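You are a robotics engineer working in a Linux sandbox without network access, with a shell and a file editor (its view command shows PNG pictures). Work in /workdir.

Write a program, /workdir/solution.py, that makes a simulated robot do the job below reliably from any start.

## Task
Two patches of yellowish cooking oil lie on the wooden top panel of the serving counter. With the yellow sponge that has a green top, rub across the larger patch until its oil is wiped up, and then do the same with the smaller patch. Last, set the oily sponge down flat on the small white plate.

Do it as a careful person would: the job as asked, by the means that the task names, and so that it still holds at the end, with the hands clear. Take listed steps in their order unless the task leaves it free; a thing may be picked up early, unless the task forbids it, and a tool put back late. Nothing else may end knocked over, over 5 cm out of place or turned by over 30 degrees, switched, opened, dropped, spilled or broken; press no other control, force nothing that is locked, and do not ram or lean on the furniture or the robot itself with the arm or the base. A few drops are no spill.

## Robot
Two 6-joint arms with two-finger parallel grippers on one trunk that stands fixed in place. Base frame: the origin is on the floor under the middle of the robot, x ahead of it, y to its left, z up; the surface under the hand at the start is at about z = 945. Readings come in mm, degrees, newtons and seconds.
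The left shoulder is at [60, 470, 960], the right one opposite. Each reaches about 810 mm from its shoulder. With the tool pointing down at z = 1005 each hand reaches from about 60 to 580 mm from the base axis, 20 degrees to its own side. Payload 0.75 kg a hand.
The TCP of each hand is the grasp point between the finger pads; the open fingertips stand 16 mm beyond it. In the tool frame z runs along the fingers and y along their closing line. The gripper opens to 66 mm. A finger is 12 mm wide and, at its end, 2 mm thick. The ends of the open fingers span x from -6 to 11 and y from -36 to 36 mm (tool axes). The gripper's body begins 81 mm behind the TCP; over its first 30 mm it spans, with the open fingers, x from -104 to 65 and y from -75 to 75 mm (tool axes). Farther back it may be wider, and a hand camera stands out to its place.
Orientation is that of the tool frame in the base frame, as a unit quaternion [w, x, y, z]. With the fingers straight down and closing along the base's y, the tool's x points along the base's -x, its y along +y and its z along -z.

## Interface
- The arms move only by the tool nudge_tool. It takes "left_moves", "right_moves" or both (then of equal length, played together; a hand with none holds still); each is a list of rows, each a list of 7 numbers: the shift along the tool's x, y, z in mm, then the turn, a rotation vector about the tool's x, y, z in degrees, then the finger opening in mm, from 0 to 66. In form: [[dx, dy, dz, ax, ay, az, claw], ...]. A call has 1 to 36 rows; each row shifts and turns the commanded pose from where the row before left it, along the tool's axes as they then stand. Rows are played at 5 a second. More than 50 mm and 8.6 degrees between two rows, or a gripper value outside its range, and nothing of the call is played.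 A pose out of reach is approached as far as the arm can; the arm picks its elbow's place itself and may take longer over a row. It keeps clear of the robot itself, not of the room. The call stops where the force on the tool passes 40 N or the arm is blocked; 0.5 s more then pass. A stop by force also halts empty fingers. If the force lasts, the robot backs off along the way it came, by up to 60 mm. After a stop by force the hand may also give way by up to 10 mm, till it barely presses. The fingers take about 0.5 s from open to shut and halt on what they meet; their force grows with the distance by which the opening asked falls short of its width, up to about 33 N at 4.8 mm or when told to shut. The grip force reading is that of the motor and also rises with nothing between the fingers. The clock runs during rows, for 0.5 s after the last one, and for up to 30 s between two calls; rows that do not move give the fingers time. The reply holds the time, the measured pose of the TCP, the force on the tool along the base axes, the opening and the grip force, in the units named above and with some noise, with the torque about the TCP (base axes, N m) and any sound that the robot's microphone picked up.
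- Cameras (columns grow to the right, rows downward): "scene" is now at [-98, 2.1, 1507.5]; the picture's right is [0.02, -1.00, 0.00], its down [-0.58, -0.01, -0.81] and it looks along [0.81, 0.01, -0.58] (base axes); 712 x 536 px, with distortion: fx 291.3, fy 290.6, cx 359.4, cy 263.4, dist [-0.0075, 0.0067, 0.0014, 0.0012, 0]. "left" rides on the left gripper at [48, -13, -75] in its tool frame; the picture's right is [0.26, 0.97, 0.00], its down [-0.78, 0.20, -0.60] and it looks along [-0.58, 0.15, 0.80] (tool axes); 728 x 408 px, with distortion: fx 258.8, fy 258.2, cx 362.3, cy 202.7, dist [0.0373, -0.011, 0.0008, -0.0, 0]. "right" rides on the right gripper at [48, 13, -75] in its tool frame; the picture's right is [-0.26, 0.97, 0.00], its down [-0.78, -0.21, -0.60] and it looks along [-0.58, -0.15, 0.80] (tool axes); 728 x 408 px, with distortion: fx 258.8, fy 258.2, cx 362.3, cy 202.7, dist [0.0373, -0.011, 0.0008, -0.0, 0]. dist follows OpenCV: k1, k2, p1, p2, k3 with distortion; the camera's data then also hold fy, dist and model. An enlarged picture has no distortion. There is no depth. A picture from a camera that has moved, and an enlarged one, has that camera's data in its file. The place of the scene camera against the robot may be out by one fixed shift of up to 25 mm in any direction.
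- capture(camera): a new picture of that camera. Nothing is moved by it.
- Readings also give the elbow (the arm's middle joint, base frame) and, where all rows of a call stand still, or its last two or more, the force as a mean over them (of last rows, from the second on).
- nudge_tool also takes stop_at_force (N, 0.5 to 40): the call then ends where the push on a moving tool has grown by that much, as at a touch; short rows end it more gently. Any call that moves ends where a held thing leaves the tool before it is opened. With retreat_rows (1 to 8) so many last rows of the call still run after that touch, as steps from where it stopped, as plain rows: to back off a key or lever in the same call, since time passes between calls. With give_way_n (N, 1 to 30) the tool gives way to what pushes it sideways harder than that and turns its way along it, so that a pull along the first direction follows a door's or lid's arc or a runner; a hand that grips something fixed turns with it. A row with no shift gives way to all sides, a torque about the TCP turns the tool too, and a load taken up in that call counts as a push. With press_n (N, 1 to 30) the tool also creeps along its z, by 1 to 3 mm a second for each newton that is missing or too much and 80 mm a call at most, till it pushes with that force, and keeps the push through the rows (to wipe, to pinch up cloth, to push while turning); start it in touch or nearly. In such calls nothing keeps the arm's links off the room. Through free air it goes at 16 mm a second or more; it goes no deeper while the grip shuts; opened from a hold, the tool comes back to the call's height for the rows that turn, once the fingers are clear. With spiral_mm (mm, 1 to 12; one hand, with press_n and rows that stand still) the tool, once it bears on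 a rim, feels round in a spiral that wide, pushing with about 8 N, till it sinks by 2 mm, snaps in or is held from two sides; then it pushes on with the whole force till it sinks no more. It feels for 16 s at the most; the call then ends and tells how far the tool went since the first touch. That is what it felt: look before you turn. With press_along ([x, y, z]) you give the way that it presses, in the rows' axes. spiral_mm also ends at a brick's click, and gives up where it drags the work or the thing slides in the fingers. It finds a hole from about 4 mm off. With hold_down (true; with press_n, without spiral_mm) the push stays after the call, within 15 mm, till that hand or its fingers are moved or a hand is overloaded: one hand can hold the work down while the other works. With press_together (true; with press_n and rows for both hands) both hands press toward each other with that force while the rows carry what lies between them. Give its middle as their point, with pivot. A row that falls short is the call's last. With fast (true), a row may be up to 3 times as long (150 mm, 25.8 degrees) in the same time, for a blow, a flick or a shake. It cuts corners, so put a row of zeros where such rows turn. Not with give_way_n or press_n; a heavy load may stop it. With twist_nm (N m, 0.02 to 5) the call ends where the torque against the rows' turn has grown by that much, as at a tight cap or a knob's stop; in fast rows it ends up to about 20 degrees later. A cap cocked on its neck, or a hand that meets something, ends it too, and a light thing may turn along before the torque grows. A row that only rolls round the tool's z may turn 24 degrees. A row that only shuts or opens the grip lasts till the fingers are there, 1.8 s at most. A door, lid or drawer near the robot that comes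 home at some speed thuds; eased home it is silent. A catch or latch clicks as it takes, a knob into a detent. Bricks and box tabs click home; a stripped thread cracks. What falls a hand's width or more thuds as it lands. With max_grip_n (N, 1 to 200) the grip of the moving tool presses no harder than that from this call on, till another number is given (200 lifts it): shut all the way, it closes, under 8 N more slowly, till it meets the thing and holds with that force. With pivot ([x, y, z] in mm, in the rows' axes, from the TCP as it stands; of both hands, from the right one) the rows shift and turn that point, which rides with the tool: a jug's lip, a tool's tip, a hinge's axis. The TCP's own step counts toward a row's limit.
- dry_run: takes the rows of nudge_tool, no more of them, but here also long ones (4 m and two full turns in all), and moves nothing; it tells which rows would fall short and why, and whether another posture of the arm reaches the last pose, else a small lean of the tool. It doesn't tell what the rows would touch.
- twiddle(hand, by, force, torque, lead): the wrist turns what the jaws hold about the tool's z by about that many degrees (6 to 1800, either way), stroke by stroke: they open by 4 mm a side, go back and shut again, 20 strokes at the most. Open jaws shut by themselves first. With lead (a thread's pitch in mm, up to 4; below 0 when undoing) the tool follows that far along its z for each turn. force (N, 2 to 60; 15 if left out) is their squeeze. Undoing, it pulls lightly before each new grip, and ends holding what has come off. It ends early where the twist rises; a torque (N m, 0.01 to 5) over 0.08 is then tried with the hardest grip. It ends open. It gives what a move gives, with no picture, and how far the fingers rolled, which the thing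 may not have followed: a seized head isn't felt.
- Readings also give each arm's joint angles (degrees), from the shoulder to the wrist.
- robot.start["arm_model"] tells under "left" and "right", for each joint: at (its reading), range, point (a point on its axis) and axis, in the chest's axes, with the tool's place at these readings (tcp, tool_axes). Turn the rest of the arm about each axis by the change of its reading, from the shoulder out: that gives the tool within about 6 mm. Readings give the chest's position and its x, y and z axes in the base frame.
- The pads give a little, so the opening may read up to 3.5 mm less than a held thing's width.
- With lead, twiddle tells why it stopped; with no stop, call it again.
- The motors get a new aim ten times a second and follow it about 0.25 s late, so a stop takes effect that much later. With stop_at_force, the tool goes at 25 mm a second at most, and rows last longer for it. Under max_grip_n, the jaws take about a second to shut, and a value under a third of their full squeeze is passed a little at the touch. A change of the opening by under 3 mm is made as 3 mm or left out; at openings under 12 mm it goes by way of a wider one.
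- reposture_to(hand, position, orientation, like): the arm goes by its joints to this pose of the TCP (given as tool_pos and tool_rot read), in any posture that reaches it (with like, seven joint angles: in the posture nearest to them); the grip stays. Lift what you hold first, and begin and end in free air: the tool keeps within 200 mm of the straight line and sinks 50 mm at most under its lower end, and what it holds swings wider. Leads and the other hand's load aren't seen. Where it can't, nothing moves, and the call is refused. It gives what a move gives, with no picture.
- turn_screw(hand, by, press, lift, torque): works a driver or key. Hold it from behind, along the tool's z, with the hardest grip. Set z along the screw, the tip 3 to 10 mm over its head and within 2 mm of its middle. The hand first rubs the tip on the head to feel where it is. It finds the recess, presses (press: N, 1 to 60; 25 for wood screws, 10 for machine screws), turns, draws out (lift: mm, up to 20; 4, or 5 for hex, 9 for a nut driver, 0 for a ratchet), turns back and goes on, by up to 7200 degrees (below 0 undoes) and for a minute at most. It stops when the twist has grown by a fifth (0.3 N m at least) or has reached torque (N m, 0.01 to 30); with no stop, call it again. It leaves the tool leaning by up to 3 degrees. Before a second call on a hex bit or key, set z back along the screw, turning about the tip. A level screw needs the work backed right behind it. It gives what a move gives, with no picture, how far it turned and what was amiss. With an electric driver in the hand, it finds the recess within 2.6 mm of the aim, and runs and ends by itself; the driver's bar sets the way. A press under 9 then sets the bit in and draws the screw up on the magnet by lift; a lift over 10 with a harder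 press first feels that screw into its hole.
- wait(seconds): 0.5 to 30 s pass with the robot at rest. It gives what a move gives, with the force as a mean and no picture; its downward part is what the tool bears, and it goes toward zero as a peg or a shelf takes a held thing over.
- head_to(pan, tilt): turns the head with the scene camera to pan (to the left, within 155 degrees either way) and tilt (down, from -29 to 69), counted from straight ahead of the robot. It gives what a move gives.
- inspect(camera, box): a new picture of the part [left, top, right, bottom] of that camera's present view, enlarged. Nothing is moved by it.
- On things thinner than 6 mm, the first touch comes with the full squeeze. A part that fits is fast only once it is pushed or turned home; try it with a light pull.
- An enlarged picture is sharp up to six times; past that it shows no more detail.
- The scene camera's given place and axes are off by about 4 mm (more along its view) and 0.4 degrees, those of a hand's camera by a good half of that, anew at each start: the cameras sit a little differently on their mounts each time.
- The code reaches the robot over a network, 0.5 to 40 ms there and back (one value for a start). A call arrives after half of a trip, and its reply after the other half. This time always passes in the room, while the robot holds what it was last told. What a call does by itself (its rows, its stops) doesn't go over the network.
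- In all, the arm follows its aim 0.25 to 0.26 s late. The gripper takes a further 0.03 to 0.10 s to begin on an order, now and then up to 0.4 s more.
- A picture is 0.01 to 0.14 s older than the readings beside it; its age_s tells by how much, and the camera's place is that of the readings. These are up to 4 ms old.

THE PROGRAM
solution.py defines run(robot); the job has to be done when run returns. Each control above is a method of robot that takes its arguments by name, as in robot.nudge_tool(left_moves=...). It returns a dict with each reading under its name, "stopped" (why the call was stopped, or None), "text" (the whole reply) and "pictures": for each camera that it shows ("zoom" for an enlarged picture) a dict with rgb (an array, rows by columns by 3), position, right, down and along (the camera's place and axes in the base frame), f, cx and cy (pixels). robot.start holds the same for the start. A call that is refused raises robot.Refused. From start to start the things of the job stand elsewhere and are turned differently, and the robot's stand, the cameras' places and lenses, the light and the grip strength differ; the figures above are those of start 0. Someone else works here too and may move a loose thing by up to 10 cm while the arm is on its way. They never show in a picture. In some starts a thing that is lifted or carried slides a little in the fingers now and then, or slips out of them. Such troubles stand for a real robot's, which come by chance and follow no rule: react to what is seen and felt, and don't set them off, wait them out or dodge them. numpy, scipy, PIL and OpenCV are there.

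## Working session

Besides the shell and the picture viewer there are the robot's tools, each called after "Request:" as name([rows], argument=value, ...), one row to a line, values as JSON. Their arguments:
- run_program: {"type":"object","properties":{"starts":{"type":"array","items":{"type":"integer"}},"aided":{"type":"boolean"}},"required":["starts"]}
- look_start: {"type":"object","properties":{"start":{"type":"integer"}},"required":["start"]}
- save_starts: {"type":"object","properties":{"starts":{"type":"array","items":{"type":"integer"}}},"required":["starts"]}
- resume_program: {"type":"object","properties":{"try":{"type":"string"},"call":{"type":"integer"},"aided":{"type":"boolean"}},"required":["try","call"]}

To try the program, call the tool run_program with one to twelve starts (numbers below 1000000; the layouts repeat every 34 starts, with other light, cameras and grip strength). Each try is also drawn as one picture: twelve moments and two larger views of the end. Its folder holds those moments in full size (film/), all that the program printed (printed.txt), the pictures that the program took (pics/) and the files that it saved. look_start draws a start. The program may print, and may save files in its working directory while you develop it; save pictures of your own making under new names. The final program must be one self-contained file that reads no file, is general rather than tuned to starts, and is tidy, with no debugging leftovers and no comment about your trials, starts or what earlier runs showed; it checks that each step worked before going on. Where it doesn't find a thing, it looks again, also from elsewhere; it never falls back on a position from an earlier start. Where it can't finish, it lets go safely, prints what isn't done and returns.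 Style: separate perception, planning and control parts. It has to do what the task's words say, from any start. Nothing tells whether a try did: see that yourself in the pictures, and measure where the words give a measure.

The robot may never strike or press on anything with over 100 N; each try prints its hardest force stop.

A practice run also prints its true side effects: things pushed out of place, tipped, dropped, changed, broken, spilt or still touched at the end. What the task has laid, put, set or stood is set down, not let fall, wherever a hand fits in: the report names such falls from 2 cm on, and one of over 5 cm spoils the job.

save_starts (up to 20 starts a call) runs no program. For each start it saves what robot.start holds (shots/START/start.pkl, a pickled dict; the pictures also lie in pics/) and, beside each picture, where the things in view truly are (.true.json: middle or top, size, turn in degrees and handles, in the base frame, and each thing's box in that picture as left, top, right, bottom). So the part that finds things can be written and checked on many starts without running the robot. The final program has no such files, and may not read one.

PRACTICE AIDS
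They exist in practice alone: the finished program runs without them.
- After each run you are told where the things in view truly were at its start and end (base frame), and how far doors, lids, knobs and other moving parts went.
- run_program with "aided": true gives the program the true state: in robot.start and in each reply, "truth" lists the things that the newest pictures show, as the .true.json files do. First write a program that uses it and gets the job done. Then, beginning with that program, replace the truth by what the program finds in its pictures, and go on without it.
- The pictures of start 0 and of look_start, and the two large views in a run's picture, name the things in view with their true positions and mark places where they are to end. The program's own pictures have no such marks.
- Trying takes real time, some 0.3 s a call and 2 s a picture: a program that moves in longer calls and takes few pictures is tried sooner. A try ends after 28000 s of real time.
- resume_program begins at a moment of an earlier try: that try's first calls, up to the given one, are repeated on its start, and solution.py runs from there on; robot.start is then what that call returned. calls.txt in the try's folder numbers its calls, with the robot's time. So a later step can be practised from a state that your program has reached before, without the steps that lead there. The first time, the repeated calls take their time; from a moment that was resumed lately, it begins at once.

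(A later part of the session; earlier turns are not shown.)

```bash
cd /workdir; cat parts/2_perception.py
```

```text
# ---------------------------------------------------------------------------------------
# Perception
# ---------------------------------------------------------------------------------------

def disc(radius):
    return cv2.getStructuringElement(cv2.MORPH_ELLIPSE, (2 * max(1, round(radius)) + 1,) * 2)


class TopView:
    """A picture resampled onto a level area; rows run along x and columns along y."""

    def __init__(self, view, area, cell):
        self.cell = cell
        x, y = np.meshgrid(*(np.arange(area.low[k], area.high[k], cell) for k in (0, 1)),
                           indexing="ij")
        self.points = np.stack([x, y, np.full_like(x, area.z)], -1)
        pixels = view.project(self.points).astype(np.float32)
        blur = max(0.6, 0.5 * cell * view.pixels_per_mm(area.corners.mean(0)))
        smooth = cv2.GaussianBlur(view.rgb.astype(np.float32), (0, 0), blur)
        rgb = cv2.remap(smooth, pixels[..., 0], pixels[..., 1], cv2.INTER_LINEAR)
        self.log = np.log(rgb + 4.0)
        red, green, blue = np.moveaxis(self.log, -1, 0)
        self.warmth = red - blue
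        self.seen = np.all((pixels >= 1) & (pixels <= view.size - 2), -1)
        self.bright = self.seen & (red > np.percentile(red, 80) - 0.7)
        self.green = self.seen & (green > red + 0.1) & (green > blue + 0.05)

    def grown(self, mask, mm):
        return cv2.dilate(mask.astype(np.uint8), disc(mm / self.cell)) > 0

    def shrunk(self, mask, mm):
        return cv2.erode(mask.astype(np.uint8), disc(mm / self.cell)) > 0

    def opened(self, mask, mm):
        return self.grown(self.shrunk(mask, mm), mm)

    def closed(self, mask, mm):
        return self.shrunk(self.grown(mask, mm), mm)

    def near(self, centre, mm):
        return np.linalg.norm(self.points[..., :2] - centre[:2], axis=-1) < mm

    def tint(self, usable):
        """Each cell's log colour less that of the usable wood beside it along the grain."""
        tint = np.zeros_like(self.log)
        window = 2 * round(90.0 / self.cell) + 1
        columns = np.arange(usable.shape[1])
        for row in np.flatnonzero(usable.sum(1) > window / 4):
            known = columns[usable[row]]
            for channel in range(3):
                line = self.log[row, :, channel]
                wood = ndimage.median_filter(line[known], min(window, len(known)), mode="reflect")
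                tint[row, :, channel] = line - np.interp(columns, known, wood)
        return tint


def pad_points():
    """Points on the sponge's green pad. The sponge's frame lies mid-underside, x lengthwise."""
    corner, arc = 7.8, direction(np.linspace(0.0, 90.0, 6))
    centre = np.array([SPONGE_LENGTH / 2 - corner, SPONGE_WIDTH / 2 - corner, SPONGE_HEIGHT])
    return np.vstack([(centre + (corner - inset) * arc - depth * UP) * [sx, sy, 1]
                      for depth, inset in ((5.6, 0.0), (0.6, 0.0), (0.0, 0.6))
                      for sx in (-1, 1) for sy in (-1, 1)])


PAD = pad_points()


def green_outline(view):
    """Pixels on the edge of the largest green region, except where something dark hides it."""
    red, green, blue = cv2.split(cv2.GaussianBlur(view.rgb.astype(np.float32), (0, 0), 0.8))
    greenish = (green - red > 0.05 * green + 2) & (green > blue)
    greenish = cv2.morphologyEx(greenish.astype(np.uint8), cv2.MORPH_OPEN, disc(1))
    labels, _ = ndimage.label(greenish)
    votes = np.bincount(labels[(green > 1.3 * red + 4) & (green > 1.1 * blue + 2)], minlength=2)
    votes[0] = 0
    if votes.max() < 60:
        return np.empty((0, 2))
    pad = labels == votes.argmax()
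    contours, _ = cv2.findContours(pad.astype(np.uint8), cv2.RETR_EXTERNAL, cv2.CHAIN_APPROX_NONE)
    edge = max(contours, key=len)[:, 0].astype(float)
    outward = (np.roll(edge, -3, 0) - np.roll(edge, 3, 0))[:, ::-1] * [-1, 1]
    outward /= np.linalg.norm(outward, axis=1, keepdims=True) + 1e-9
    steps = np.arange(-2.75, 4.5, 0.5)
    across = edge[:, None] + outward[:, None] * steps[:, None]
    profile, blues = (ndimage.map_coordinates(layer, [across[..., 1], across[..., 0]], order=1)
                      for layer in (red, blue))
    inner, outer = profile[:, :1], profile[:, -1:]
    clear = ((outer > 1.2 * inner + 25) & ((outer > 105) | (outer > blues[:, -1:] + 30)))[:, 0]
    risen = np.clip((profile - inner) / np.maximum(outer - inner, 1.0), 0.0, 1.0)
    edge = (edge + outward * (4.5 - 0.5 * risen.sum(1, keepdims=True)))[clear]
    return edge[::max(1, len(edge) // 150)]


def outline_misfit(view, sponge, outline):
    """How far, in mm, each outline pixel lies outside the pad of a sponge at that pose."""
    pixels = view.project(sponge.apply(PAD))
    hull = pixels[cv2.convexHull(pixels.astype(np.float32), returnPoints=False)[:, 0]]
    normals = (np.roll(hull, -1, 0) - hull)[:, ::-1] * [1, -1]
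    normals /= np.linalg.norm(normals, axis=1, keepdims=True) + 1e-9
    beyond = (outline @ normals.T - np.sum(hull * normals, 1)).max(1)
    return beyond / view.pixels_per_mm(sponge.position)


def fit_sponge(view, outline, guess, shift_slack, tilt_slack):
    """The sponge's pose that explains the outline, or None if none near the guess does."""
    if len(outline) < 30:
        return None
    slack = np.array([*[shift_slack] * 3, tilt_slack, tilt_slack, shift_slack])

    def pose(change):
        return Pose(guess.position + change[:3], turn(change[3:]) @ guess.axes)

    def errors(change):
        return np.r_[outline_misfit(view, pose(change), outline) / 0.4, change / slack]

    fitted = pose(least_squares(errors, np.zeros(6), loss="soft_l1", max_nfev=60).x)
    misfit = np.abs(outline_misfit(view, fitted, outline))
    return fitted if np.percentile(misfit, 85) < 1.3 else None


def fit_held_sponge(view, guess):
    """Where a squeezed sponge rests at the guess's height, from an end that shows, or None."""
    outline = green_outline(view)
    if len(outline) < 30:
        return None
    sponge = guess
    for from_end in (SPONGE_LENGTH, 24.0, 18.0):
        along = sponge.inverse().apply(view.on_level(outline, guess.position[2] + SPONGE_HEIGHT))
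        ends = outline[np.abs(along[:, 0]) > SPONGE_LENGTH / 2 - from_end]
        if len(ends) < 20:
            return None
        fit = least_squares(lambda shift: np.r_[outline_misfit(
            view, sponge.shifted([*shift, 0.0]), ends), shift / 20.0], np.zeros(2), loss="soft_l1")
        sponge = sponge.shifted([*fit.x, 0.0])
    firm = np.linalg.svd(fit.jac, compute_uv=False).min() > 1.5
    return sponge if firm and np.median(np.abs(fit.fun)) < 2.0 else None


def come_to_rest(view, sponge, z):
    """Slide a fitted pose along the line of sight until its lowest edge lies on the level z."""
    rise = np.abs(sponge.axes[2, :2]) @ [SPONGE_LENGTH / 2, SPONGE_WIDTH / 2]
    sight = sponge.apply(SPONGE_HEIGHT * UP) - view.pose.position
    return sponge.shifted(sight * (z + rise - sponge.position[2]) / sight[2])


def spot_sponge(view, z):
    """A rough pose of the sponge on the level z from its green top, or None."""
    outline = green_outline(view)
    if len(outline) < 30:
        return None
    top = view.on_level(outline, z + SPONGE_HEIGHT - 2.0)[:, :2]
    centre, (side, other_side), heading = cv2.minAreaRect(top.astype(np.float32))
    if not 40.0 < max(side, other_side) < 160.0:
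        return None
    return Pose.level([*centre, z], heading + 90.0 * (other_side > side))


def sponge_has_moved(view, sponge):
    """Whether the part of the sponge that shows has left the given pose."""
    outline = green_outline(view)
    return len(outline) >= 30 and np.percentile(
        np.abs(outline_misfit(view, sponge, outline)), 70) > 2.5


def find_plate(view, area):
    """The middle of the plate's foot and its apparent radius, from its pale rim, or None."""
    top = TopView(view, Area(area.low, area.high, area.z + PLATE_RIM), 2.0)
    usable = (top.bright & ~top.green).astype(np.float32)
    warmth = np.minimum(top.warmth, 0.9)

    def ring_mean(inner, outer):
        steps = np.arange(-round(outer / top.cell), round(outer / top.cell) + 1) * top.cell
        radius = np.hypot(steps[:, None], steps)
        ring = ((radius > inner) & (radius < outer)).astype(np.float32)
        total, count = (cv2.filter2D(layer, -1, ring, borderType=cv2.BORDER_CONSTANT)
                        for layer in (warmth * usable, usable))
        return np.where(count > 0.2 * ring.sum(), total / np.maximum(count, 1.0), np.nan)

    contrast = np.nan_to_num(ring_mean(PLATE_RADIUS + 3, PLATE_RADIUS + 25)
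                             - ring_mean(PLATE_RADIUS - 20, PLATE_RADIUS - 3))
    for _ in range(3):
        guess = top.points[np.unravel_index(contrast.argmax(), contrast.shape)]
        circle = fit_rim(top, guess)
        if circle is not None:
            return np.r_[circle[:2], area.z], circle[2]
        contrast[top.near(guess, PLATE_RADIUS)] = 0.0
    return None


def fit_rim(top, guess):
    """A plate-sized pale circle (x, y, radius) near the guess, or None."""
    radii = np.arange(PLATE_RADIUS - 18, PLATE_RADIUS + 18, 1.0)
    spokes = guess + direction(np.arange(0.0, 360.0, 4.0))[:, None] * radii[:, None]
    cells = np.moveaxis((spokes - top.points[0, 0])[..., :2] / top.cell, -1, 0)
    blue, warmth, bright = (ndimage.map_coordinates(layer.astype(float), cells, order=1)
                            for layer in (top.log[..., 2], top.warmth, top.bright))
    rise = warmth[:, 6:] - warmth[:, :-6]
    fall = blue[:, :-6] - blue[:, 6:]
    strength = np.where((bright[:, :-6] > 0.9) & (rise > 0.05), rise + 0.3 * fall, 0.0)
    edges = spokes[np.arange(len(spokes)), strength.argmax(1) + 3, :2][strength.max(1) > 0.12]
    if len(edges) < 0.28 * len(spokes):
        return None
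    fit = least_squares(lambda c: np.linalg.norm(edges - c[:2], axis=1) - c[2],
                        [*guess[:2], PLATE_RADIUS], loss="cauchy")
    round_enough = np.sum(np.abs(fit.fun) < 2.0) > 0.28 * len(spokes)
    return fit.x if round_enough and abs(fit.x[2] - PLATE_RADIUS) < 8.0 else None


@dataclass
class Patch:
    points: np.ndarray
    area: float

    @property
    def centre(self):
        return (self.points.min(0) + self.points.max(0)) / 2

    @property
    def radius(self):
        return np.linalg.norm(self.points - self.centre, axis=1).max()


def oil_cues(top, usable):
    """How much darker in blue, how much yellower and how much more shaded each cell is.

    Oil takes blue out of the wood's colour, whereas shade dims red as well.
    """
    usable = usable & ~top.grown(top.tint(usable)[..., 2] < -0.2, 4.0)
    red, green, blue = np.moveaxis(top.tint(usable), -1, 0)
    return -blue, 2 * green - red - blue, -red


def find_oil(view, area):
    """The two clearest patches of oil in the area, the larger first."""
    top = TopView(view, area, 2.0)
    by_sponge = top.grown(top.opened(top.green, 4.0), 38.0)
    usable = top.shrunk(top.bright, 4.0) & ~by_sponge
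    darker, yellower, shade = oil_cues(top, usable)
    stained = usable & (darker > 0.15)
    cores = top.opened(top.closed(stained & (yellower > 0.0), 4.0), 6.0)
    labels, count = ndimage.label(ndimage.binary_fill_holes(cores))
    found = []
    for core in (labels == k for k in range(1, count + 1)):
        mask = core | (stained & top.grown(core, 6.0))
        patch = Patch(top.points[mask], mask.sum() * top.cell ** 2)
        border = top.grown(mask, 20.0) & ~mask & top.seen & ~by_sponge
        compact = patch.area > max(400.0, 1.1 * patch.radius ** 2) and patch.radius < 80.0
        yellow = yellower[core].mean() > 0.04 and np.percentile(darker[core], 75) > 0.25
        sharp = np.median(darker[top.grown(mask, 8.0) & ~top.grown(mask, 2.0)]) < 0.05
        if compact and yellow and sharp and np.mean(shade[border] > 0.25) < 0.04:
            found.append((yellower[core].sum(), patch))
    clearest = sorted(found, key=lambda item: -item[0])[:2]
    return sorted((patch for _, patch in clearest), key=lambda patch: -patch.area)


def find_leftovers(view, area, patch, others):
    """What is left round a wiped patch: points of oil, and points on the edge of a thin film.

    Gives None if the place is hidden.
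    """
    top = TopView(view, area, 1.5)
    usable = top.shrunk(top.bright, 5.0) & ~top.grown(top.opened(top.green, 3.0), 38.0)
    for other in others:
        usable &= ~top.near(other.centre, other.radius + 18.0)
    if not usable[top.near(patch.centre, patch.radius + 5.0)].all():
        return None
    zone = usable & top.near(patch.centre, patch.radius + 35.0)
    darker, yellower, _ = oil_cues(top, usable)
    oil = top.opened(zone & (darker > 0.18) & (yellower > 0.02), 1.5)
    smooth = ndimage.gaussian_filter(top.log[..., 0], (2.0, 0.7))
    step = np.roll(smooth, 2, 1) - np.roll(smooth, -2, 1)
    step -= ndimage.median_filter(step, (1, 15))
    labels, _ = ndimage.label(top.shrunk(zone, 4.0) & (np.abs(step) > 0.012))
    sizes = np.bincount(labels.ravel()) * top.cell ** 2
    film = (labels > 0) & (sizes[labels] > 50.0)
    return top.points[oil], top.points[film]


def find_free_counter(view, area, sponge, plate):
    """Points of the counter and, for each, the distance to the nearest edge or foreign thing."""
    top = TopView(view, area, 4.0)
    grey, wood = np.percentile(top.warmth[top.bright], [3, 80])
    free = top.bright & ~top.opened(top.warmth < grey + 0.3 * (wood - grey), 12.0)
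    free &= top.tint(free)[..., 0] > -0.3
    free |= top.near(sponge, 66.0) | top.grown(top.green, 16.0)
    free |= top.near(plate, PLATE_RADIUS + 36.0)
    clearance = ndimage.distance_transform_edt(np.pad(free, 1))[1:-1, 1:-1] * top.cell
    return top.points[::2, ::2].reshape(-1, 3), clearance[::2, ::2].ravel()


FINGERTIPS = np.array([[8.2, -33.0, 16.0], [8.2, 33.0, 16.0]])


def find_fingertip(view, tool, tip):
    """The pixel of an open finger's outermost corner, or None if it doesn't stand out."""
    expected, ahead = view.project(tool.apply([tip, tip + [1.0, -0.6 * np.sign(tip[1]), 0.6]]))
    half, scale = 26, 4
    corner = np.round(expected).astype(int) - half
    window = view.rgb[corner[1]:corner[1] + 2 * half, corner[0]:corner[0] + 2 * half, 0]
    window = cv2.resize(window.astype(np.float32), None, fx=scale, fy=scale,
                        interpolation=cv2.INTER_CUBIC)
    dark, light = np.percentile(window, [3, 70])
    if light < dark + 50:
        return None
    labels, _ = ndimage.label(window < (dark + light) / 2)
    finger = np.argwhere(labels == 1 + np.bincount(labels.ravel())[1:].argmax())[:, ::-1]
    outward = finger @ (ahead - expected) / np.linalg.norm(ahead - expected)
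    return corner + (finger[outward > outward.max() - 2].mean(0) + 0.5) / scale - 0.5


def camera_on_tool(view, tool):
    """Where the hand camera truly sits on the tool, from the open fingertips, or None."""
    pixels = [find_fingertip(view, tool, tip) for tip in FINGERTIPS]
    if any(pixel is None for pixel in pixels):
        return None
    fit = least_squares(lambda shift: np.ravel(
        view.project(tool.apply(FINGERTIPS - shift)) - pixels), np.zeros(3))
    if np.abs(fit.fun).max() > 1.5 or np.linalg.norm(fit.x) > 12.0:
        return None
    return (tool.inverse() @ view.pose).shifted(fit.x)
```

```bash
cd /workdir; cat parts/3_planning.py
```

```text
# ---------------------------------------------------------------------------------------
# Planning
# ---------------------------------------------------------------------------------------

CARRY_HEIGHT, HIGH_CARRY_HEIGHT = 34.0, 56.0
LOOK_HEIGHT = 65.0
TIP_CLEARANCE = 9.0
TOP_HEIGHT = SPONGE_HEIGHT - TIP_CLEARANCE
LANE_SHIFT = 16.0
SPOT_CLEARANCE = 62.0
TILTS = (0.0, 10.0, 20.0, 30.0, 38.0, 45.0, 50.0)
MAX_TILT = 56.0


@dataclass(frozen=True)
class Grip:
    """A hold across the sponge's width; the fingers lean forward along it for more reach."""
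    hand: str
    tilt: float

    def pose(self, height=0.0):
        """The tool in the sponge's frame, at this height on the line that it comes in along."""
        lean = np.radians(self.tilt)
        back = 0.35 * self.tilt + 0.6 * height * np.tan(lean)
        up = TIP_CLEARANCE + 16.0 * np.cos(lean) + 10.0 * np.sin(lean) + height
        return Pose(np.array([-back, 0.0, up]), turn([0.0, 180.0 - self.tilt, 0.0]))

    def offset(self, sponge, tool):
        """How far the tool stands to the side of this grip on the sponge, and above it."""
        return ((sponge.inverse() @ tool).position - self.pose().position)[1:]


GRIPS = [Grip(hand, tilt) for hand in HANDS for tilt in TILTS]


class Reach:
    """What one arm reaches. Its shift takes points of the map to the arm's own readings."""

    def __init__(self, model, chest):
        joints = np.array(model["point"])
        self.shoulder = joints[1] + chest
        self.upper = np.linalg.norm(joints[3] - joints[1])
        self.fore = np.linalg.norm(joints[5] - joints[3])
        self.hand = np.linalg.norm(model["tcp"] - joints[5])
        self.shift = np.zeros(3)

    def outward(self, points):
        """The heading from the shoulder to points of the map."""
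        return bearing(points + self.shift - self.shoulder)

    def raised(self, tool, rise):
        """The tool's pose after the shoulder alone has raised it that far."""
        wrist = tool.apply(-self.hand * UP)
        axis = np.cross(direction(bearing(wrist - self.shoulder)), UP)
        lever = np.cross(axis, tool.position - self.shoulder)[2]
        return tool.turned(axis * np.degrees(rise / lever), self.shoulder)

    def posture(self, tool, points, heading):
        """The wrist's place from the shoulder, and the forearm's slope in radians."""
        along, up = (tool.position - self.hand * tool.axes[:, 2])[[0, 2]]
        wrist = points + self.shift + along * direction(heading) + up * UP - self.shoulder
        span = np.linalg.norm(wrist, axis=-1)
        fold = (span ** 2 + self.fore ** 2 - self.upper ** 2) / (2 * span * self.fore)
        return wrist, np.arcsin(wrist[..., 2] / span) - np.arccos(np.clip(fold, -1.0, 1.0))

    def strain(self, grip, points, heading, height=0.0):
        """How near the arm is to its limits with the sponge at these points: 0 easy, 1 limit.

        The elbow has to stay bent: near full stretch the joints' friction reads as a collision.
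        """
        tool = grip.pose(height)
        wrist, slope = self.posture(tool, points, heading)
        span, radius = np.linalg.norm(wrist, axis=-1), np.linalg.norm(wrist[..., :2], axis=-1)
        aside = wrapped(heading - bearing(wrist))
        forward, down = tool.axes[0, 2] * np.cos(np.radians(aside)), -tool.axes[2, 2]
        bend = np.degrees(np.arccos(forward * np.cos(slope) - down * np.sin(slope)))
        roll = np.degrees(np.arctan2(tool.axes[0, 2] * np.sin(np.radians(aside)),
                                     forward * np.sin(slope) + down * np.cos(slope)))
        longest = self.upper + self.fore - 26.0
        measures = ((span, longest - 75.0, longest), (radius, 280.0, 160.0),
                    (bend, 45.0, 9.0), (bend, 108.0, 122.0),
                    (np.abs(roll), 45.0, 100.0), (np.abs(aside), 70.0, 140.0))
        return np.max([np.maximum((value - easy) / (limit - easy), 0.0)
                       for value, easy, limit in measures], 0)

    def pick_strain(self, grip, points, heading):
        return np.maximum(self.strain(grip, points, heading),
                          self.strain(grip, points, heading, LOOK_HEIGHT))

    def goal_strain(self, grip, goal):
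        heading = self.outward(goal.point)
        return max(self.strain(grip, goal.point + step * direction(heading), heading)
                   for step in goal.span)

    def view_clearance(self, grip, points, eye, centre):
        """How far round the centre the eye sees the counter, with the sponge over these points."""
        heading = self.outward(points)
        wrist, slope = self.posture(grip.pose(CARRY_HEIGHT), points, heading)
        forearm = np.cos(slope)[:, None] * direction(heading) + np.sin(slope)[:, None] * UP
        base = self.shoulder - self.shift
        joints = (points + CARRY_HEIGHT * UP, base + wrist, base + wrist - self.fore * forearm)
        clearance = np.inf
        for link, widths in enumerate(((55.0, 80.0, 110.0, 90.0), (60.0, 55.0, 55.0, 55.0, 55.0))):
            for share, width in zip(np.linspace(0.0, 1.0, len(widths)), widths):
                ray = joints[link] + share * (joints[link + 1] - joints[link]) - eye
                scale = (centre[2] - eye[2]) / ray[:, 2]
                cast = np.linalg.norm(eye + ray * scale[:, None] - centre, axis=1)
                clearance = np.minimum(clearance, cast - width * scale)
        return clearance


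@dataclass
class Goal:
    """A place that the sponge has to reach, with the nearest and farthest steps out from it."""
    point: np.ndarray
    span: tuple


@dataclass
class FreeCounter:
    points: np.ndarray
    clearance: np.ndarray

    def without(self, centre, radius):
        distance = np.linalg.norm(self.points[:, :2] - centre[:2], axis=1) - radius
        return FreeCounter(self.points, np.minimum(self.clearance, distance))

    def is_passable(self, start, end):
        """Whether nothing stands in the way of a sponge carried low from start to end."""
        way = np.linspace(start[:2], end[:2], 30)
        return self.clearance[cKDTree(self.points[:, :2]).query(way)[1]].min() > 58.0

    def spots(self):
        """The places with room for the sponge, and a cost that grows as the room gets tight."""
        roomy = self.clearance > SPOT_CLEARANCE
        return self.points[roomy], np.maximum(0.0, 95.0 - self.clearance[roomy]) / 50.0


def work_cost(reach, grip, goals):
    """How hard the goals are with this grip; a later one out of reach means a change of grip."""
    strains = [reach.goal_strain(grip, goal) for goal in goals]
    if strains[0] > 1.0:
        return np.inf
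    return (max(strain for strain in strains if strain <= 1.0) + grip.tilt / 200.0
            + 3.0 * sum(strain > 1.0 for strain in strains))


def limited(strain):
    return np.where(strain <= 1.0, strain, np.inf)


def plan_relay(reaches, carrier, start, goals, free):
    """Where the carrying grip should lay the sponge for a better one: (cost, point, heading)."""
    points, tightness = free.spots()
    best = (np.inf, None, None)
    detour = np.linalg.norm(points - start, axis=1) / 1000.0
    for worker in GRIPS if len(points) else []:
        reach = reaches[worker.hand]
        cost = work_cost(reach, worker, goals)
        for aside in (0.0, -25.0, 25.0) if cost < best[0] else ():
            taking = reach.outward(points) + aside
            take = limited(reach.pick_strain(worker, points, taking) + 0.15)
            for laying in (wrapped(taking), wrapped(taking + 180.0)):
                lay = limited(reaches[carrier.hand].pick_strain(carrier, points, laying))
                total = cost + 0.5 * (take + lay) + tightness + detour + abs(aside) / 200.0
                k = total.argmin()
                if total[k] < best[0]:
                    best = (total[k], points[k], laying[k])
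    return best


@dataclass(frozen=True)
class Pick:
    grip: Grip
    heading: float
    for_relay: bool


def plan_pick(reaches, sponge, goals, free, relay_cost, favoured):
    """The best way to take the sponge, or None if no arm reaches it.

    The grip serves the goals itself, or else carries the sponge to where another can.
    """
    best, lowest = None, np.inf
    for for_relay in (False, True):
        for grip in GRIPS:
            reach = reaches[grip.hand]
            strain, heading = min((reach.pick_strain(grip, sponge.position, heading), heading)
                                  for heading in wrapped(sponge.heading + np.array([0.0, 180.0])))
            cost = 0.5 * limited(strain) + 0.3 * (grip.hand != favoured)
            if not for_relay:
                cost += work_cost(reach, grip, goals)
            elif cost + relay_cost < lowest:
                cost += relay_cost + grip.tilt / 200.0 + plan_relay(
                    reaches, grip, sponge.position, goals, free)[0]
            else:
                continue
            if cost < lowest:
                best, lowest = Pick(grip, heading, for_relay), cost
    return best


def plan_lanes(reach, grip, oil, obstacles):
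    """Arcs about the shoulder that cover the oil and miss the obstacles: (radius, from, to).

    On such an arc only the shoulder swings, so the sponge keeps its height and pressure.
    """
    def polar(points):
        return (np.linalg.norm((points + reach.shift - reach.shoulder)[:, :2], axis=1),
                reach.outward(points))

    radii, angles = polar(oil)
    obstacle_radii, obstacle_angles = polar(obstacles)
    middle, centre = (radii.min() + radii.max()) / 2, (angles.min() + angles.max()) / 2
    shift = max(LANE_SHIFT, np.ptp(radii) / 2 + 25.0 - SPONGE_LENGTH / 2)
    lanes = []
    for radius in (middle, middle + shift, middle - shift):
        degree = np.radians(radius)
        half = max(np.ptp(angles) / 2 * degree + 18.0, 40.0)
        in_lane = np.abs(obstacle_radii - radius) < SPONGE_LENGTH / 2 + 18.0
        ahead = (obstacle_angles[in_lane] - centre) * degree
        margin = SPONGE_WIDTH / 2 + 18.0
        low = max(-half, ahead[ahead < 0].max(initial=-np.inf) + margin)
        high = min(half, ahead[ahead >= 0].min(initial=np.inf) - margin)
        point = arc_point(reach, radius, centre, oil[0, 2])
        if high - low > 25.0 and reach.strain(grip, point, centre) <= 1.0:
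            lanes.append((radius, centre + low / degree, centre + high / degree))
    return lanes


def arc_point(reach, radius, angle, z):
    """The point of the map at this distance and heading from the shoulder."""
    return np.r_[(reach.shoulder - reach.shift + radius * direction(angle))[:2], z]


def plan_step_aside(reach, grip, start, eye, centre, radius, free):
    """Where to hold the sponge so that the eye sees the counter that far round the centre."""
    points = free.points
    hidden = np.maximum(0.0, radius - reach.view_clearance(grip, points, eye, centre))
    cost = (limited(reach.strain(grip, points, reach.outward(points)) + 0.1)
            + hidden / 15.0 + np.maximum(0.0, 75.0 - free.clearance) / 20.0
            + np.linalg.norm(points - start, axis=1) / 200.0)
    return points[cost.argmin()]


def plan_plate_aim(reach, grip, plate):
    """Where on the plate's floor to lay the sponge and with what tilt, or None if out of reach.

    For a far plate the fingers lean further forward and aim a little short of its middle.
    """
    heading = reach.outward(plate)
    for short in np.arange(0.0, 19.0):
        point = plate + PLATE_FLOOR * UP - short * direction(heading)
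        tilt = min(grip.tilt + 1.5 * short, grip.tilt + 10.0, MAX_TILT)
        if reach.strain(Grip(grip.hand, tilt), point, heading) <= 1.0:
            return point, tilt
    return None
```

```bash
cd /workdir; cat parts/4_control.py
```

```text
# ---------------------------------------------------------------------------------------
# Control
# ---------------------------------------------------------------------------------------

OPEN, SHUT = 66.0, 0.0
GRIP_FORCE, RUB_FORCE, TOUCH_FORCE = 11.0, 4.0, 3.0
CENTRED = 0.8
HELD_GAPS = (18.0, 59.0)
MAX_ROWS = 36
STROKES_PER_LANE = 6


class Setback(Exception):
    """A step went wrong, and can be tried again from a fresh look."""


class GiveUp(Exception):
    """The job can't be finished."""


class Arm:
    """Moves one arm and knows how it holds the sponge."""

    def __init__(self, robot, hand):
        self.robot, self.hand = robot, hand
        self.reach = Reach(robot.start["arm_model"][hand], np.array(robot.start["chest position"]))
        self.opening = OPEN
        self.grip = self.hold = self.lean = None
        self.read(robot.start)
        view = View(robot.start["pictures"][hand])
        self.given_mount = self.pose.inverse() @ view.pose
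        self.mounts = []
        self.learn_mount(view)

    def read(self, reply):
        w, x, y, z = reply[self.hand + "_tool_rot"]
        self.pose = Pose(np.array(reply[self.hand + "_tool_pos"]),
                         Rotation.from_quat([x, y, z, w]).as_matrix())
        self.gap = reply[self.hand + "_finger_gap"]
        self.reply = reply

    def learn_mount(self, view):
        mount = camera_on_tool(view, self.pose)
        if mount is not None:
            self.mounts.append(mount.position)

    def look(self, tips_are_free):
        """A picture from the hand camera, placed where the fingertips show it to be."""
        view = View(self.robot.capture(camera=self.hand)["pictures"][self.hand])
        self.pose = view.pose @ self.given_mount.inverse()
        if tips_are_free:
            self.learn_mount(view)
        if self.mounts:
            view.pose = self.pose @ Pose(np.median(self.mounts, 0), self.given_mount.axes)
        return view

    def play(self, rows, **options):
        """Play rows of (shift, turn); raises a Setback on a stop or when the sponge is gone."""
        rows = [[*map(float, row), self.opening] for row in rows]
        for first in range(0, len(rows), MAX_ROWS):
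            reply = self.robot.nudge_tool(
                **{self.hand + "_moves": rows[first:first + MAX_ROWS]}, **options)
            self.read(reply)
            if self.grip and self.gap < HELD_GAPS[0]:
                self.grip = None
                raise Setback("the sponge slipped out of the fingers")
            if reply["stopped"]:
                raise Setback(reply["stopped"])

    def follow(self, poses, step):
        """Go through the poses, in rows no longer than the step."""
        rows, last = [], self.pose
        for pose in poses:
            shift, spin = pose.position - last.position, last.turn_to(pose)
            count = int(max(np.linalg.norm(shift) / step, np.linalg.norm(spin) / 6.0)) + 1
            for k in range(count):
                axes = last.axes @ turn(spin * k / count)
                rows.append(np.r_[axes.T @ shift, spin] / count)
            last = pose
        self.play(rows + [np.zeros(6)])

    def move(self, target, tolerance, step=30.0):
        """Go to the target, and correct the soft joints' error until the tool is this near it."""
        for _ in range(4):
            self.follow([target], step)
            if np.linalg.norm(target.position - self.pose.position) < tolerance:
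                return

    def hoist(self, rise):
        """Raise the tool by the shoulder alone.

        The tool neither strays sideways nor, with the shoulder's slack taken up, dips afterwards.
        """
        goal = self.pose.position[2] + rise
        for _ in range(12):
            left = goal - self.pose.position[2]
            if left < 1.5:
                return
            self.follow([self.reach.raised(self.pose, max(left + 1.0, 5.0))], 12.0)

    def press_down(self, force):
        """Creep down until the sponge bears on what lies under it."""
        for _ in range(5):
            height = self.pose.position[2]
            self.play(np.zeros((10, 6)), press_n=force,
                      press_along=[float(v) for v in -self.pose.axes[2]])
            if height - self.pose.position[2] < 1.5:
                return

    def unload(self):
        """Take the pressure off: raise the aim until the tool just begins to follow."""
        height = self.pose.position[2]
        for _ in range(10):
            self.follow([self.pose.shifted(3.5 * UP)], 8.0)
            if self.pose.position[2] > height + 2.0:
                return

    def open(self):
        self.grip, self.opening = None, OPEN
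        self.play(np.zeros((3, 6)))

    def shut(self):
        self.opening = SHUT
        self.play(np.zeros((6, 6)), max_grip_n=GRIP_FORCE)
        if not HELD_GAPS[0] < self.gap < HELD_GAPS[1]:
            raise Setback("the fingers did not close on the sponge")

    def track(self, sponge, tips_are_free=False):
        """Find the sponge near its last pose; gives its pose and how deep it is dented.

        If it doesn't show clearly, its last pose stands and the dent counts as endless.
        """
        view = self.look(tips_are_free)
        outline = green_outline(view)
        seen = fit_sponge(view, outline, sponge, 3.0, 1.5)
        if seen is None:
            print("DBG lost")
            return sponge, np.inf
        return seen, np.percentile(np.abs(outline_misfit(view, seen, outline)), 98)

    def step_by(self, sponge, shift, axes=None):
        """Shift the tool along the sponge's length, across it and up; turn it to given axes."""
        position = self.pose.position + turn(sponge.heading * UP) @ shift
        self.follow([Pose(position, self.pose.axes if axes is None else axes)], 8.0)

    def step_to(self, sponge, grip, height):
        """Go to the grip's pose at this height on the sponge."""
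        wanted = grip.pose(height)
        self.step_by(sponge, wanted.position - (sponge.inverse() @ self.pose).position,
                     sponge.axes @ wanted.axes)

    def edge_along(self, sponge, grip, rise, tolerance):
        """Centre the open fingers on the sponge and, if they are centred, rise or sink a little."""
        aside, _ = grip.offset(sponge, self.pose)
        if abs(aside) > tolerance:
            self.step_by(sponge, [0.0, -aside - 0.6 * np.sign(aside), 0.0])
        else:
            self.step_by(sponge, grip.pose(rise).position - grip.pose().position - [0, aside, 0])

    def straddle(self, sponge, grip):
        """Lower the open fingers round the sponge, which only just fits; gives its last pose."""
        for _ in range(4):
            for height in (46.0, 37.0, 30.0):
                self.step_to(sponge, grip, height)
                before, (sponge, dent) = sponge, self.track(sponge, tips_are_free=height > 35.0)
                if np.isinf(dent) or np.linalg.norm(sponge.position - before.position) > 20.0:
                    raise Setback("the sponge did not stay where it was")
                print("DBG  h", height, np.round(grip.offset(sponge, self.pose), 1), (sponge @ grip.pose()).turn_to(self.pose).round(1))
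            inside = self.enter(sponge, grip)
            if inside is not None:
                break
            self.get_clear(sponge, grip)
        else:
            raise Setback("a finger keeps catching on the sponge")
        for _ in range(6):
            aside, height = grip.offset(inside, self.pose)
            if height < 2.0:
                return inside
            drop = grip.pose(max(height - 10.0, 0.0)).position - grip.pose(height).position
            self.step_by(inside, drop - [0.0, aside, 0.0])
            inside, dent = self.track(inside)
            print("DBG  d", np.round(grip.offset(inside, self.pose), 1), sponge.turn_to(inside).round(1), round(dent, 1))
            if abs(sponge.turn_to(inside)[0]) > 5.0:
                break
        self.get_clear(inside, grip)
        raise Setback("the fingers did not get down round the sponge")

    def enter(self, sponge, grip):
        """Ease the fingertips past the sponge's top; gives its pose, or None if one catches."""
        seen = sponge
        for _ in range(20):
            _, height = grip.offset(seen, self.pose)
            self.edge_along(seen, grip, -3.0 if height < 30.0 else -5.0, CENTRED)
            seen, dent = self.track(seen)
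            aside, height = grip.offset(seen, self.pose)
            print("DBG  e", np.round((aside, height), 1), sponge.turn_to(seen).round(1), round(dent, 1))
            if height < TOP_HEIGHT and (dent > 2.2 or abs(sponge.turn_to(seen)[0]) > 1.3):
                return None
            if height < TOP_HEIGHT - 5.0 and abs(aside) < 2 * CENTRED:
                return seen
        return None

    def draw_out(self, sponge, grip):
        """Raise the open fingers off the sponge; gives False as soon as it comes along."""
        sponge, _ = self.track(sponge)
        resting = sponge
        for _ in range(12):
            aside, height = grip.offset(sponge, self.pose)
            risen = sponge.position[2] - resting.position[2]
            print("DBG  r", np.round((aside, height, risen), 1), resting.turn_to(sponge).round(1), (sponge @ grip.pose()).turn_to(self.pose).round(1), self.pose.position.round(1), self.reply[self.hand + "_contact_force"])
            if risen > 4.0:
                return False
            if height > TOP_HEIGHT + 4.0:
                return True
            self.hoist(4.0)
            sponge, _ = self.track(sponge)
        return False

    def get_clear(self, sponge, grip):
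        """Get the open fingers off the sponge; if it sticks between them, seat it anew."""
        hold = sponge.inverse() @ self.pose
        for _ in range(5):
            low = self.pose
            if self.draw_out(low @ hold.inverse(), grip):
                return
            print("DBG stuck")
            self.move(low, 4.0, step=8.0)
            self.shut()
            self.press_down(TOUCH_FORCE)
            self.unload()
            self.open()
        raise GiveUp("the sponge sticks between the open fingers")

    def release(self):
        grip = self.grip
        self.unload()
        self.open()
        self.get_clear(self.pose @ self.hold.inverse(), grip)

    def close_on(self, sponge, grip):
        """Take hold of the sponge, whose pose is given as the arm reads it."""
        self.shut()
        hold = sponge.inverse() @ self.pose
        hold = hold.turned(-hold.heading * UP, hold.position)
        self.grip, self.hold = grip, Pose(hold.position * [1, 0, 1], hold.axes)
        outward = bearing(sponge.position - self.reach.shoulder)
        self.lean = turn(-outward * UP) @ sponge.axes @ turn((outward - sponge.heading) * UP)

    @property
    def sponge_point(self):
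        """Where the held sponge is on the map."""
        return (self.pose @ self.hold.inverse()).position - self.reach.shift

    def holding_at(self, point, heading):
        """The tool's pose that has the held sponge level at a point of the map."""
        outward = self.reach.outward(point)
        axes = turn(outward * UP) @ self.lean @ turn((heading - outward) * UP)
        return Pose(point + self.reach.shift, axes) @ self.hold

    def lean_to(self, tilt):
        """Lean the fingers further; the sponge tips back level between them when it is set down."""
        self.hold = self.hold.turned([0.0, self.grip.tilt - tilt, 0.0], self.hold.position)
        self.grip = Grip(self.hand, tilt)

    def lift(self, z):
        """Raise the held sponge, to at least the height z of the map."""
        self.hoist(max(z - self.sponge_point[2], 3.0))

    def carry(self, point, heading, z):
        """Lift the sponge to the height z and take it to above a point of the map."""
        start, start_heading = np.r_[self.sponge_point[:2], point[2]], self.pose.heading
        self.lift(z)
        shares = np.linspace(0.0, 1.0, 3 + int(abs(heading - start_heading) / 30.0))[1:]
        poses = [self.holding_at(start + share * (point - start),
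                                 start_heading + share * (heading - start_heading))
                 for share in shares]
        self.follow([self.reach.raised(pose, z - point[2]) for pose in poses], 25.0)
        dbg(self, "carried")

    def touch_down(self, point, heading, force):
        """Lower the held sponge from above onto the point; gives how high above it it stops."""
        for height in (22.0, 10.0):
            self.follow([self.reach.raised(self.holding_at(point, heading), height)], 10.0)
        self.press_down(force)
        return self.sponge_point[2] - point[2]

    def sweep(self, angles):
        """Swing about the shoulder to each of these headings in turn."""
        now = self.reach.outward(self.sponge_point)
        path = np.concatenate([np.linspace(a, b, 7)[1:] for a, b in zip([now, *angles], angles)])
        self.follow([self.pose.turned((angle - now) * UP, self.reach.shoulder) for angle in path],
                    25.0)

    def park(self):
        """Take the empty hand up and to its own side, clear of the counter and the view."""
        if self.opening != OPEN:
            self.open()
        self.hoist(COUNTER_Z + 110.0 - self.pose.position[2])
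        rest = Pose(self.reach.shoulder + [230.0, 0.0, 190.0], turn([0.0, 180.0, 0.0]))
        if np.linalg.norm(rest.position - self.pose.position) > 30.0:
            self.move(rest, 25.0)


class Head:
    """Finds the things of the job with the head camera. Its sightings make up the map."""

    AIMS = ((0.0, 48.0), (-15.0, 55.0), (15.0, 42.0), (0.0, 36.0))

    def __init__(self, robot):
        self.robot = robot
        self.area = Area(np.array([180.0, -520.0]), np.array([860.0, 420.0]), COUNTER_Z)
        self.aim = self.whole = None

    @property
    def eye(self):
        return self.whole.pose.position

    def turn_to(self, aim):
        if aim != self.aim:
            self.robot.head_to(pan=aim[0], tilt=aim[1])
            self.robot.wait(seconds=0.5)
            self.aim = aim
            self.whole = View(self.robot.capture(camera="scene")["pictures"]["scene"])

    def zoom(self, area):
        """An enlarged picture of the area."""
        pixels = self.whole.project(area.corners)
        size = self.whole.size
        middle = np.clip((pixels.min(0) + pixels.max(0)) / 2, size / 12, size - size / 12)
        half = np.maximum(np.ptp(pixels, axis=0) / 2, size / 12)
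        box = np.r_[np.maximum(middle - half, 0), np.minimum(middle + half, size)]
        reply = self.robot.inspect(camera="scene", box=[int(edge) for edge in box])
        return View(reply["pictures"]["zoom"])

    def search(self, what, find):
        """What find gives, with the head turned to other angles if need be."""
        for aim in (self.aim or self.AIMS[0], *self.AIMS[1:], self.AIMS[0]):
            self.turn_to(aim)
            found = find()
            if found is not None:
                return found
        raise GiveUp(f"could not find {what}")

    def plate_near(self, point, reach):
        """The plate's middle and apparent radius if it shows within reach of the point."""
        area = Area.around(np.r_[point[:2], self.area.z], PLATE_RADIUS + 25.0 + reach)
        return find_plate(self.zoom(area), area)

    def plate(self):
        """The plate's middle and apparent radius."""
        def find():
            rough = find_plate(self.zoom(self.area), self.area)
            return rough and self.plate_near(rough[0], 10.0)
        return self.search("the plate", find)

    def measure_level(self):
        """Set the counter's height on the map so that the plate has its true size."""
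        _, radius = self.plate()
        drop = self.eye[2] - self.area.z - PLATE_RIM
        self.area.z += float(np.clip(drop * (1 - PLATE_RADIUS / radius), -35.0, 35.0))

    def patches(self):
        def find():
            patches = find_oil(self.zoom(self.area), self.area)
            return patches if len(patches) == 2 else None
        return self.search("both patches of oil", find)

    def leftovers(self, patch, others):
        area = Area.around(patch.centre, np.array([90.0, 170.0]))
        return self.search("the wiped place",
                           lambda: find_leftovers(self.zoom(area), area, patch, others))

    def sponge(self, plate):
        """The sponge's pose, on the counter or on the plate."""
        def find():
            rough = spot_sponge(self.zoom(self.area), self.area.z)
            if rough is None:
                return None
            close = self.zoom(Area.around(rough.position, 110.0))
            from_plate = np.linalg.norm(rough.position - plate)
            z = self.area.z + PLATE_FLOOR * (from_plate < PLATE_RADIUS - 15.0)
            tilt_slack = 10.0 if from_plate < PLATE_RADIUS + SPONGE_LENGTH / 2 else 0.01
            guess = spot_sponge(close, z)
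            fitted = guess and fit_sponge(close, green_outline(close), guess, 20.0, tilt_slack)
            return fitted and come_to_rest(close, fitted, z)
        return self.search("the sponge", find)

    def held_sponge(self, guess):
        return fit_held_sponge(self.zoom(Area.around(guess.position, 110.0)), guess)

    def free_counter(self, sponge, plate):
        return FreeCounter(*find_free_counter(self.zoom(self.area), self.area, sponge, plate))


class Job:
    """The steps of the job, each checked before the next."""

    def __init__(self, robot):
        self.robot = robot
        self.head = Head(robot)
        self.arms = {hand: Arm(robot, hand) for hand in HANDS}
        self.reaches = {hand: arm.reach for hand, arm in self.arms.items()}
        self.gauged = set()
        self.relay_cost = 0.9
        self.patches, self.plate, self.free = [], None, None
        self.to_do = ["wipe up the larger patch", "wipe up the smaller patch",
                      "set the sponge down on the plate"]

    @property
    def holder(self):
        return next((arm for arm in self.arms.values() if arm.grip), None)

    @property
    def goals(self):
        return [*(Goal(patch.centre, (-LANE_SHIFT, LANE_SHIFT)) for patch in self.patches),
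                Goal(self.plate + PLATE_FLOOR * UP, (-30.0,))]

    def run(self):
        self.retry(self.survey)
        while self.patches:
            self.retry(self.wipe)
            self.patches.pop(0)
            print("done:", self.to_do.pop(0))
        self.retry(self.lay_on_plate)
        print("done:", self.to_do.pop(0))

    def retry(self, step):
        for _ in range(8):
            try:
                return step()
            except (Setback, self.robot.Refused) as trouble:
                print("trying again:", trouble)
                self.recover()
        raise GiveUp("too many setbacks")

    def recover(self):
        """Lift a held sponge clear and take empty hands out of the way."""
        for arm in self.arms.values():
            for _ in range(8):
                try:
                    if arm.grip:
                        arm.lift(self.head.area.z + CARRY_HEIGHT)
                    else:
                        arm.park()
                    break
                except (Setback, self.robot.Refused) as trouble:
                    print("while drawing back:", trouble)

    def survey(self):
        for arm in self.arms.values():
            arm.park()
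        self.head.measure_level()
        for reach in self.reaches.values():
            reach.shift = (COUNTER_Z - self.head.area.z) * UP
        self.plate, _ = self.head.plate()
        self.patches = self.head.patches()
        print("DBG level", self.head.area.z, [(p.centre.round(), p.area) for p in self.patches])

    def free_counter(self):
        free = self.free.without(self.plate, PLATE_RADIUS)
        for patch in self.patches:
            free = free.without(patch.centre, patch.radius + 10.0)
        return free

    def locate_plate(self):
        """Find the plate again, moving the hand out of the view if it hides it."""
        found = self.head.plate_near(self.plate, 110.0)
        if found is None and self.holder:
            self.step_aside(self.holder, self.plate, PLATE_RADIUS + 60.0)
        self.plate, _ = found or self.head.plate()

    def take_sponge(self, serves):
        """The arm that holds the sponge with a grip that serves, after a relay if need be."""
        for _ in range(4):
            for_relay = not self.holder and self.pick_up().for_relay
            self.locate_plate()
            if not for_relay and serves(self.holder):
                return self.holder
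            self.relay(self.holder)
        raise GiveUp("no grip on the sponge reaches the place")

    def pick_up(self):
        """Find the sponge, choose a grip and lift it; gives the pick that was made."""
        self.locate_plate()
        sponge = self.head.sponge(self.plate)
        self.free = self.head.free_counter(sponge.position, self.plate)
        pick = None
        for _ in range(4):
            plan = plan_pick(self.reaches, sponge, self.goals, self.free_counter(),
                             self.relay_cost, pick and pick.grip.hand)
            print("DBG plan", plan, sponge.position.round(1), sponge.heading.round(1), self.plate.round(1))
            if plan is None:
                raise GiveUp("the sponge is out of reach")
            if plan == pick:
                break
            if pick and pick.grip.hand != plan.grip.hand:
                self.arms[pick.grip.hand].park()
            pick, seen = plan, self.gauge(plan.grip, plan.heading, sponge)
        arm = self.arms[pick.grip.hand]
        seen = arm.straddle(seen, pick.grip)
        self.set_shift(arm, seen.position - sponge.position)
        arm.close_on(seen, pick.grip)
        dbg(arm, "closed")
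        arm.lift(self.head.area.z + CARRY_HEIGHT)
        dbg(arm, "lifted")
        return pick

    def set_shift(self, arm, shift):
        self.gauged.add(arm.hand)
        for hand, reach in self.reaches.items():
            if hand == arm.hand or hand not in self.gauged:
                reach.shift = shift

    def gauge(self, grip, heading, sponge):
        """Bring the hand over the sponge; gives the sponge's pose as that arm reads it."""
        arm = self.arms[grip.hand]
        expected = Pose.level(sponge.position + arm.reach.shift, heading)
        arm.move(expected @ grip.pose(LOOK_HEIGHT), 15.0)
        view = arm.look(tips_are_free=True)
        if sponge_has_moved(self.head.zoom(Area.around(sponge.position, 180.0)), sponge):
            raise Setback("the sponge has been moved")
        seen = fit_sponge(view, green_outline(view), expected, 30.0, 5.0)
        if seen is None or np.linalg.norm(seen.position - expected.position) > 60.0:
            raise Setback("the hand camera doesn't see the sponge where it should be")
        self.set_shift(arm, seen.position - sponge.position)
        print("DBG gauge", arm.reach.shift.round(1), expected.turn_to(seen).round(1), len(arm.mounts))
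        return seen

    def carry_over(self, arm, point, heading):
        """Take the sponge to above a point of the map, as low as the things on the way allow."""
        low = self.free.without(self.plate, PLATE_RADIUS).is_passable(arm.sponge_point, point)
        z = self.head.area.z + (CARRY_HEIGHT if low else HIGH_CARRY_HEIGHT)
        if not low: print("DBG high carry")
        arm.carry(point, heading, z)

    def step_aside(self, arm, centre, radius):
        """Hold the sponge where the head camera sees the counter that far round the centre."""
        point = plan_step_aside(arm.reach, arm.grip, arm.sponge_point, self.head.eye,
                                centre, radius, self.free)
        self.carry_over(arm, point, arm.reach.outward(point))
        print("DBG aside", (point - centre).round())

    def set_down(self, arm, point, heading, force):
        """Bring the held sponge to bear on a point of the map."""
        height = arm.touch_down(point, heading, force)
        dbg(arm, f"touch {height:.1f} off {(arm.sponge_point - point).round(1)}")
        if height > 18.0:
            raise Setback("the sponge came down on something")

    def leave(self, arm):
        arm.release()
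        dbg(arm, "released")
        self.recover()

    def relay(self, arm):
        """Lay the sponge on the counter where a better grip can take it."""
        _, point, heading = plan_relay(self.reaches, arm.grip, arm.sponge_point, self.goals,
                                       self.free_counter())
        print("DBG relay", point, heading)
        if point is None:
            raise GiveUp("no grip on the sponge reaches the place")
        self.carry_over(arm, point, heading)
        self.set_down(arm, point, heading, TOUCH_FORCE)
        self.leave(arm)
        self.relay_cost += 1.0

    def wipe(self):
        """Rub the first patch, and then what is left of it, until the wood is clean."""
        patch, others = self.patches[0], self.patches[1:]
        oil, film_rounds = patch.points, 0
        for _ in range(7):
            arm = self.take_sponge(lambda arm: self.lanes(arm, oil))
            for lane in self.lanes(arm, oil):
                self.rub(arm, *lane)
            self.step_aside(arm, patch.centre, patch.radius + 70.0)
            oil, film = self.head.leftovers(patch, others)
            print("DBG left", len(oil), len(film))
            if not len(oil):
                if not len(film) or film_rounds == 2:
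                    return
                film_rounds += 1
            oil = np.vstack([oil, film])
        raise GiveUp("some oil does not come off")

    def lanes(self, arm, oil):
        rim = self.plate + PLATE_RADIUS * direction(np.arange(0.0, 360.0, 5.0))
        obstacles = np.vstack([rim, *(patch.points for patch in self.patches[1:])])
        return plan_lanes(arm.reach, arm.grip, oil, obstacles)

    def rub(self, arm, radius, low, high):
        now = arm.reach.outward(arm.sponge_point)
        first, second = sorted((low, high), key=lambda angle: abs(angle - now))
        point = arc_point(arm.reach, radius, first, self.head.area.z)
        self.carry_over(arm, point, first)
        self.set_down(arm, point, first, RUB_FORCE)
        arm.sweep([second, first] * (STROKES_PER_LANE // 2))
        dbg(arm, f"swept {radius:.0f} {np.radians(high - low) * radius:.0f} {(arm.sponge_point - point).round(1)}")

    def lay_on_plate(self):
        """Set the sponge down in the middle of the plate, let go, and look at how it lies."""
        arm = self.take_sponge(lambda arm: self.plate_aim(arm) is not None)
        point, tilt = self.plate_aim(arm)
        print("DBG lean", arm.grip.tilt, tilt)
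        arm.lean_to(tilt)
        heading = arm.reach.outward(point)
        for _ in range(3):
            self.carry_over(arm, point, heading)
            self.check_plate()
            self.set_down(arm, point, heading, TOUCH_FORCE)
            self.check_plate()
            seen = self.head.held_sponge(Pose.level(point, heading))
            print("DBG held", seen and (seen.position - point).round(1), (point - self.plate).round(1))
            if seen is None or np.linalg.norm(seen.position - point) < 8.0:
                break
            arm.reach.shift = arm.reach.shift - 0.8 * (seen.position - point)
        self.leave(arm)
        self.locate_plate()
        sponge = self.head.sponge(self.plate)
        off = np.linalg.norm((sponge.position - self.plate)[:2])
        slant = np.degrees(np.arccos(sponge.axes[2, 2]))
        print("DBG final", off, slant, (sponge.position - self.plate).round(1))
        if off > 24.0 or slant > 6.0:
            raise Setback("the sponge doesn't lie flat in the plate")

    def plate_aim(self, arm):
        return plan_plate_aim(arm.reach, arm.grip, self.plate)

    def check_plate(self):
        """Make sure that what shows of the plate beside the hand is still in its place."""
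        found = self.head.plate_near(self.plate, 110.0)
        print("DBG check", found and (found[0] - self.plate).round(1))
        if found and np.linalg.norm(found[0] - self.plate) > 8.0:
            raise Setback("the plate has been moved")

    def let_go(self):
        """Lay a held sponge on the nearest free place of the counter and clear the hands."""
        arm = self.holder
        if arm:
            try:
                points, _ = self.free_counter().spots()
                headings = arm.reach.outward(points)
                cost = np.linalg.norm(points - arm.sponge_point, axis=1) + limited(
                    arm.reach.pick_strain(arm.grip, points, headings))
                if len(points) and np.isfinite(cost.min()):
                    point, heading = points[cost.argmin()], headings[cost.argmin()]
                    self.carry_over(arm, point, heading)
                else:
                    point, heading = np.r_[arm.sponge_point[:2], self.head.area.z], arm.pose.heading
                arm.touch_down(point, heading, TOUCH_FORCE)
                arm.release()
            except (Setback, self.robot.Refused) as trouble:
                print("while laying the sponge down:", trouble)
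            arm.grip = None
        self.recover()


def dbg(arm, text):
    r, h = arm.reply, arm.hand
    print("DBG", r["time_s"], text, arm.pose.position.round(1), "F", r[h + "_contact_force"], "gap", arm.gap, "el", r[h + "_joint angles"][3],
          [(t["centre"], t["top_z"]) for t in r.get("truth", []) if t["name"] == "sponge"])


def run(robot):
    job = Job(robot)
    try:
        job.run()
    except GiveUp as reason:
        job.let_go()
        print(f"Stopped: {reason}. Not done: {'; '.join(job.to_do)}.")
    print("DBG" + " " * 3000)
```

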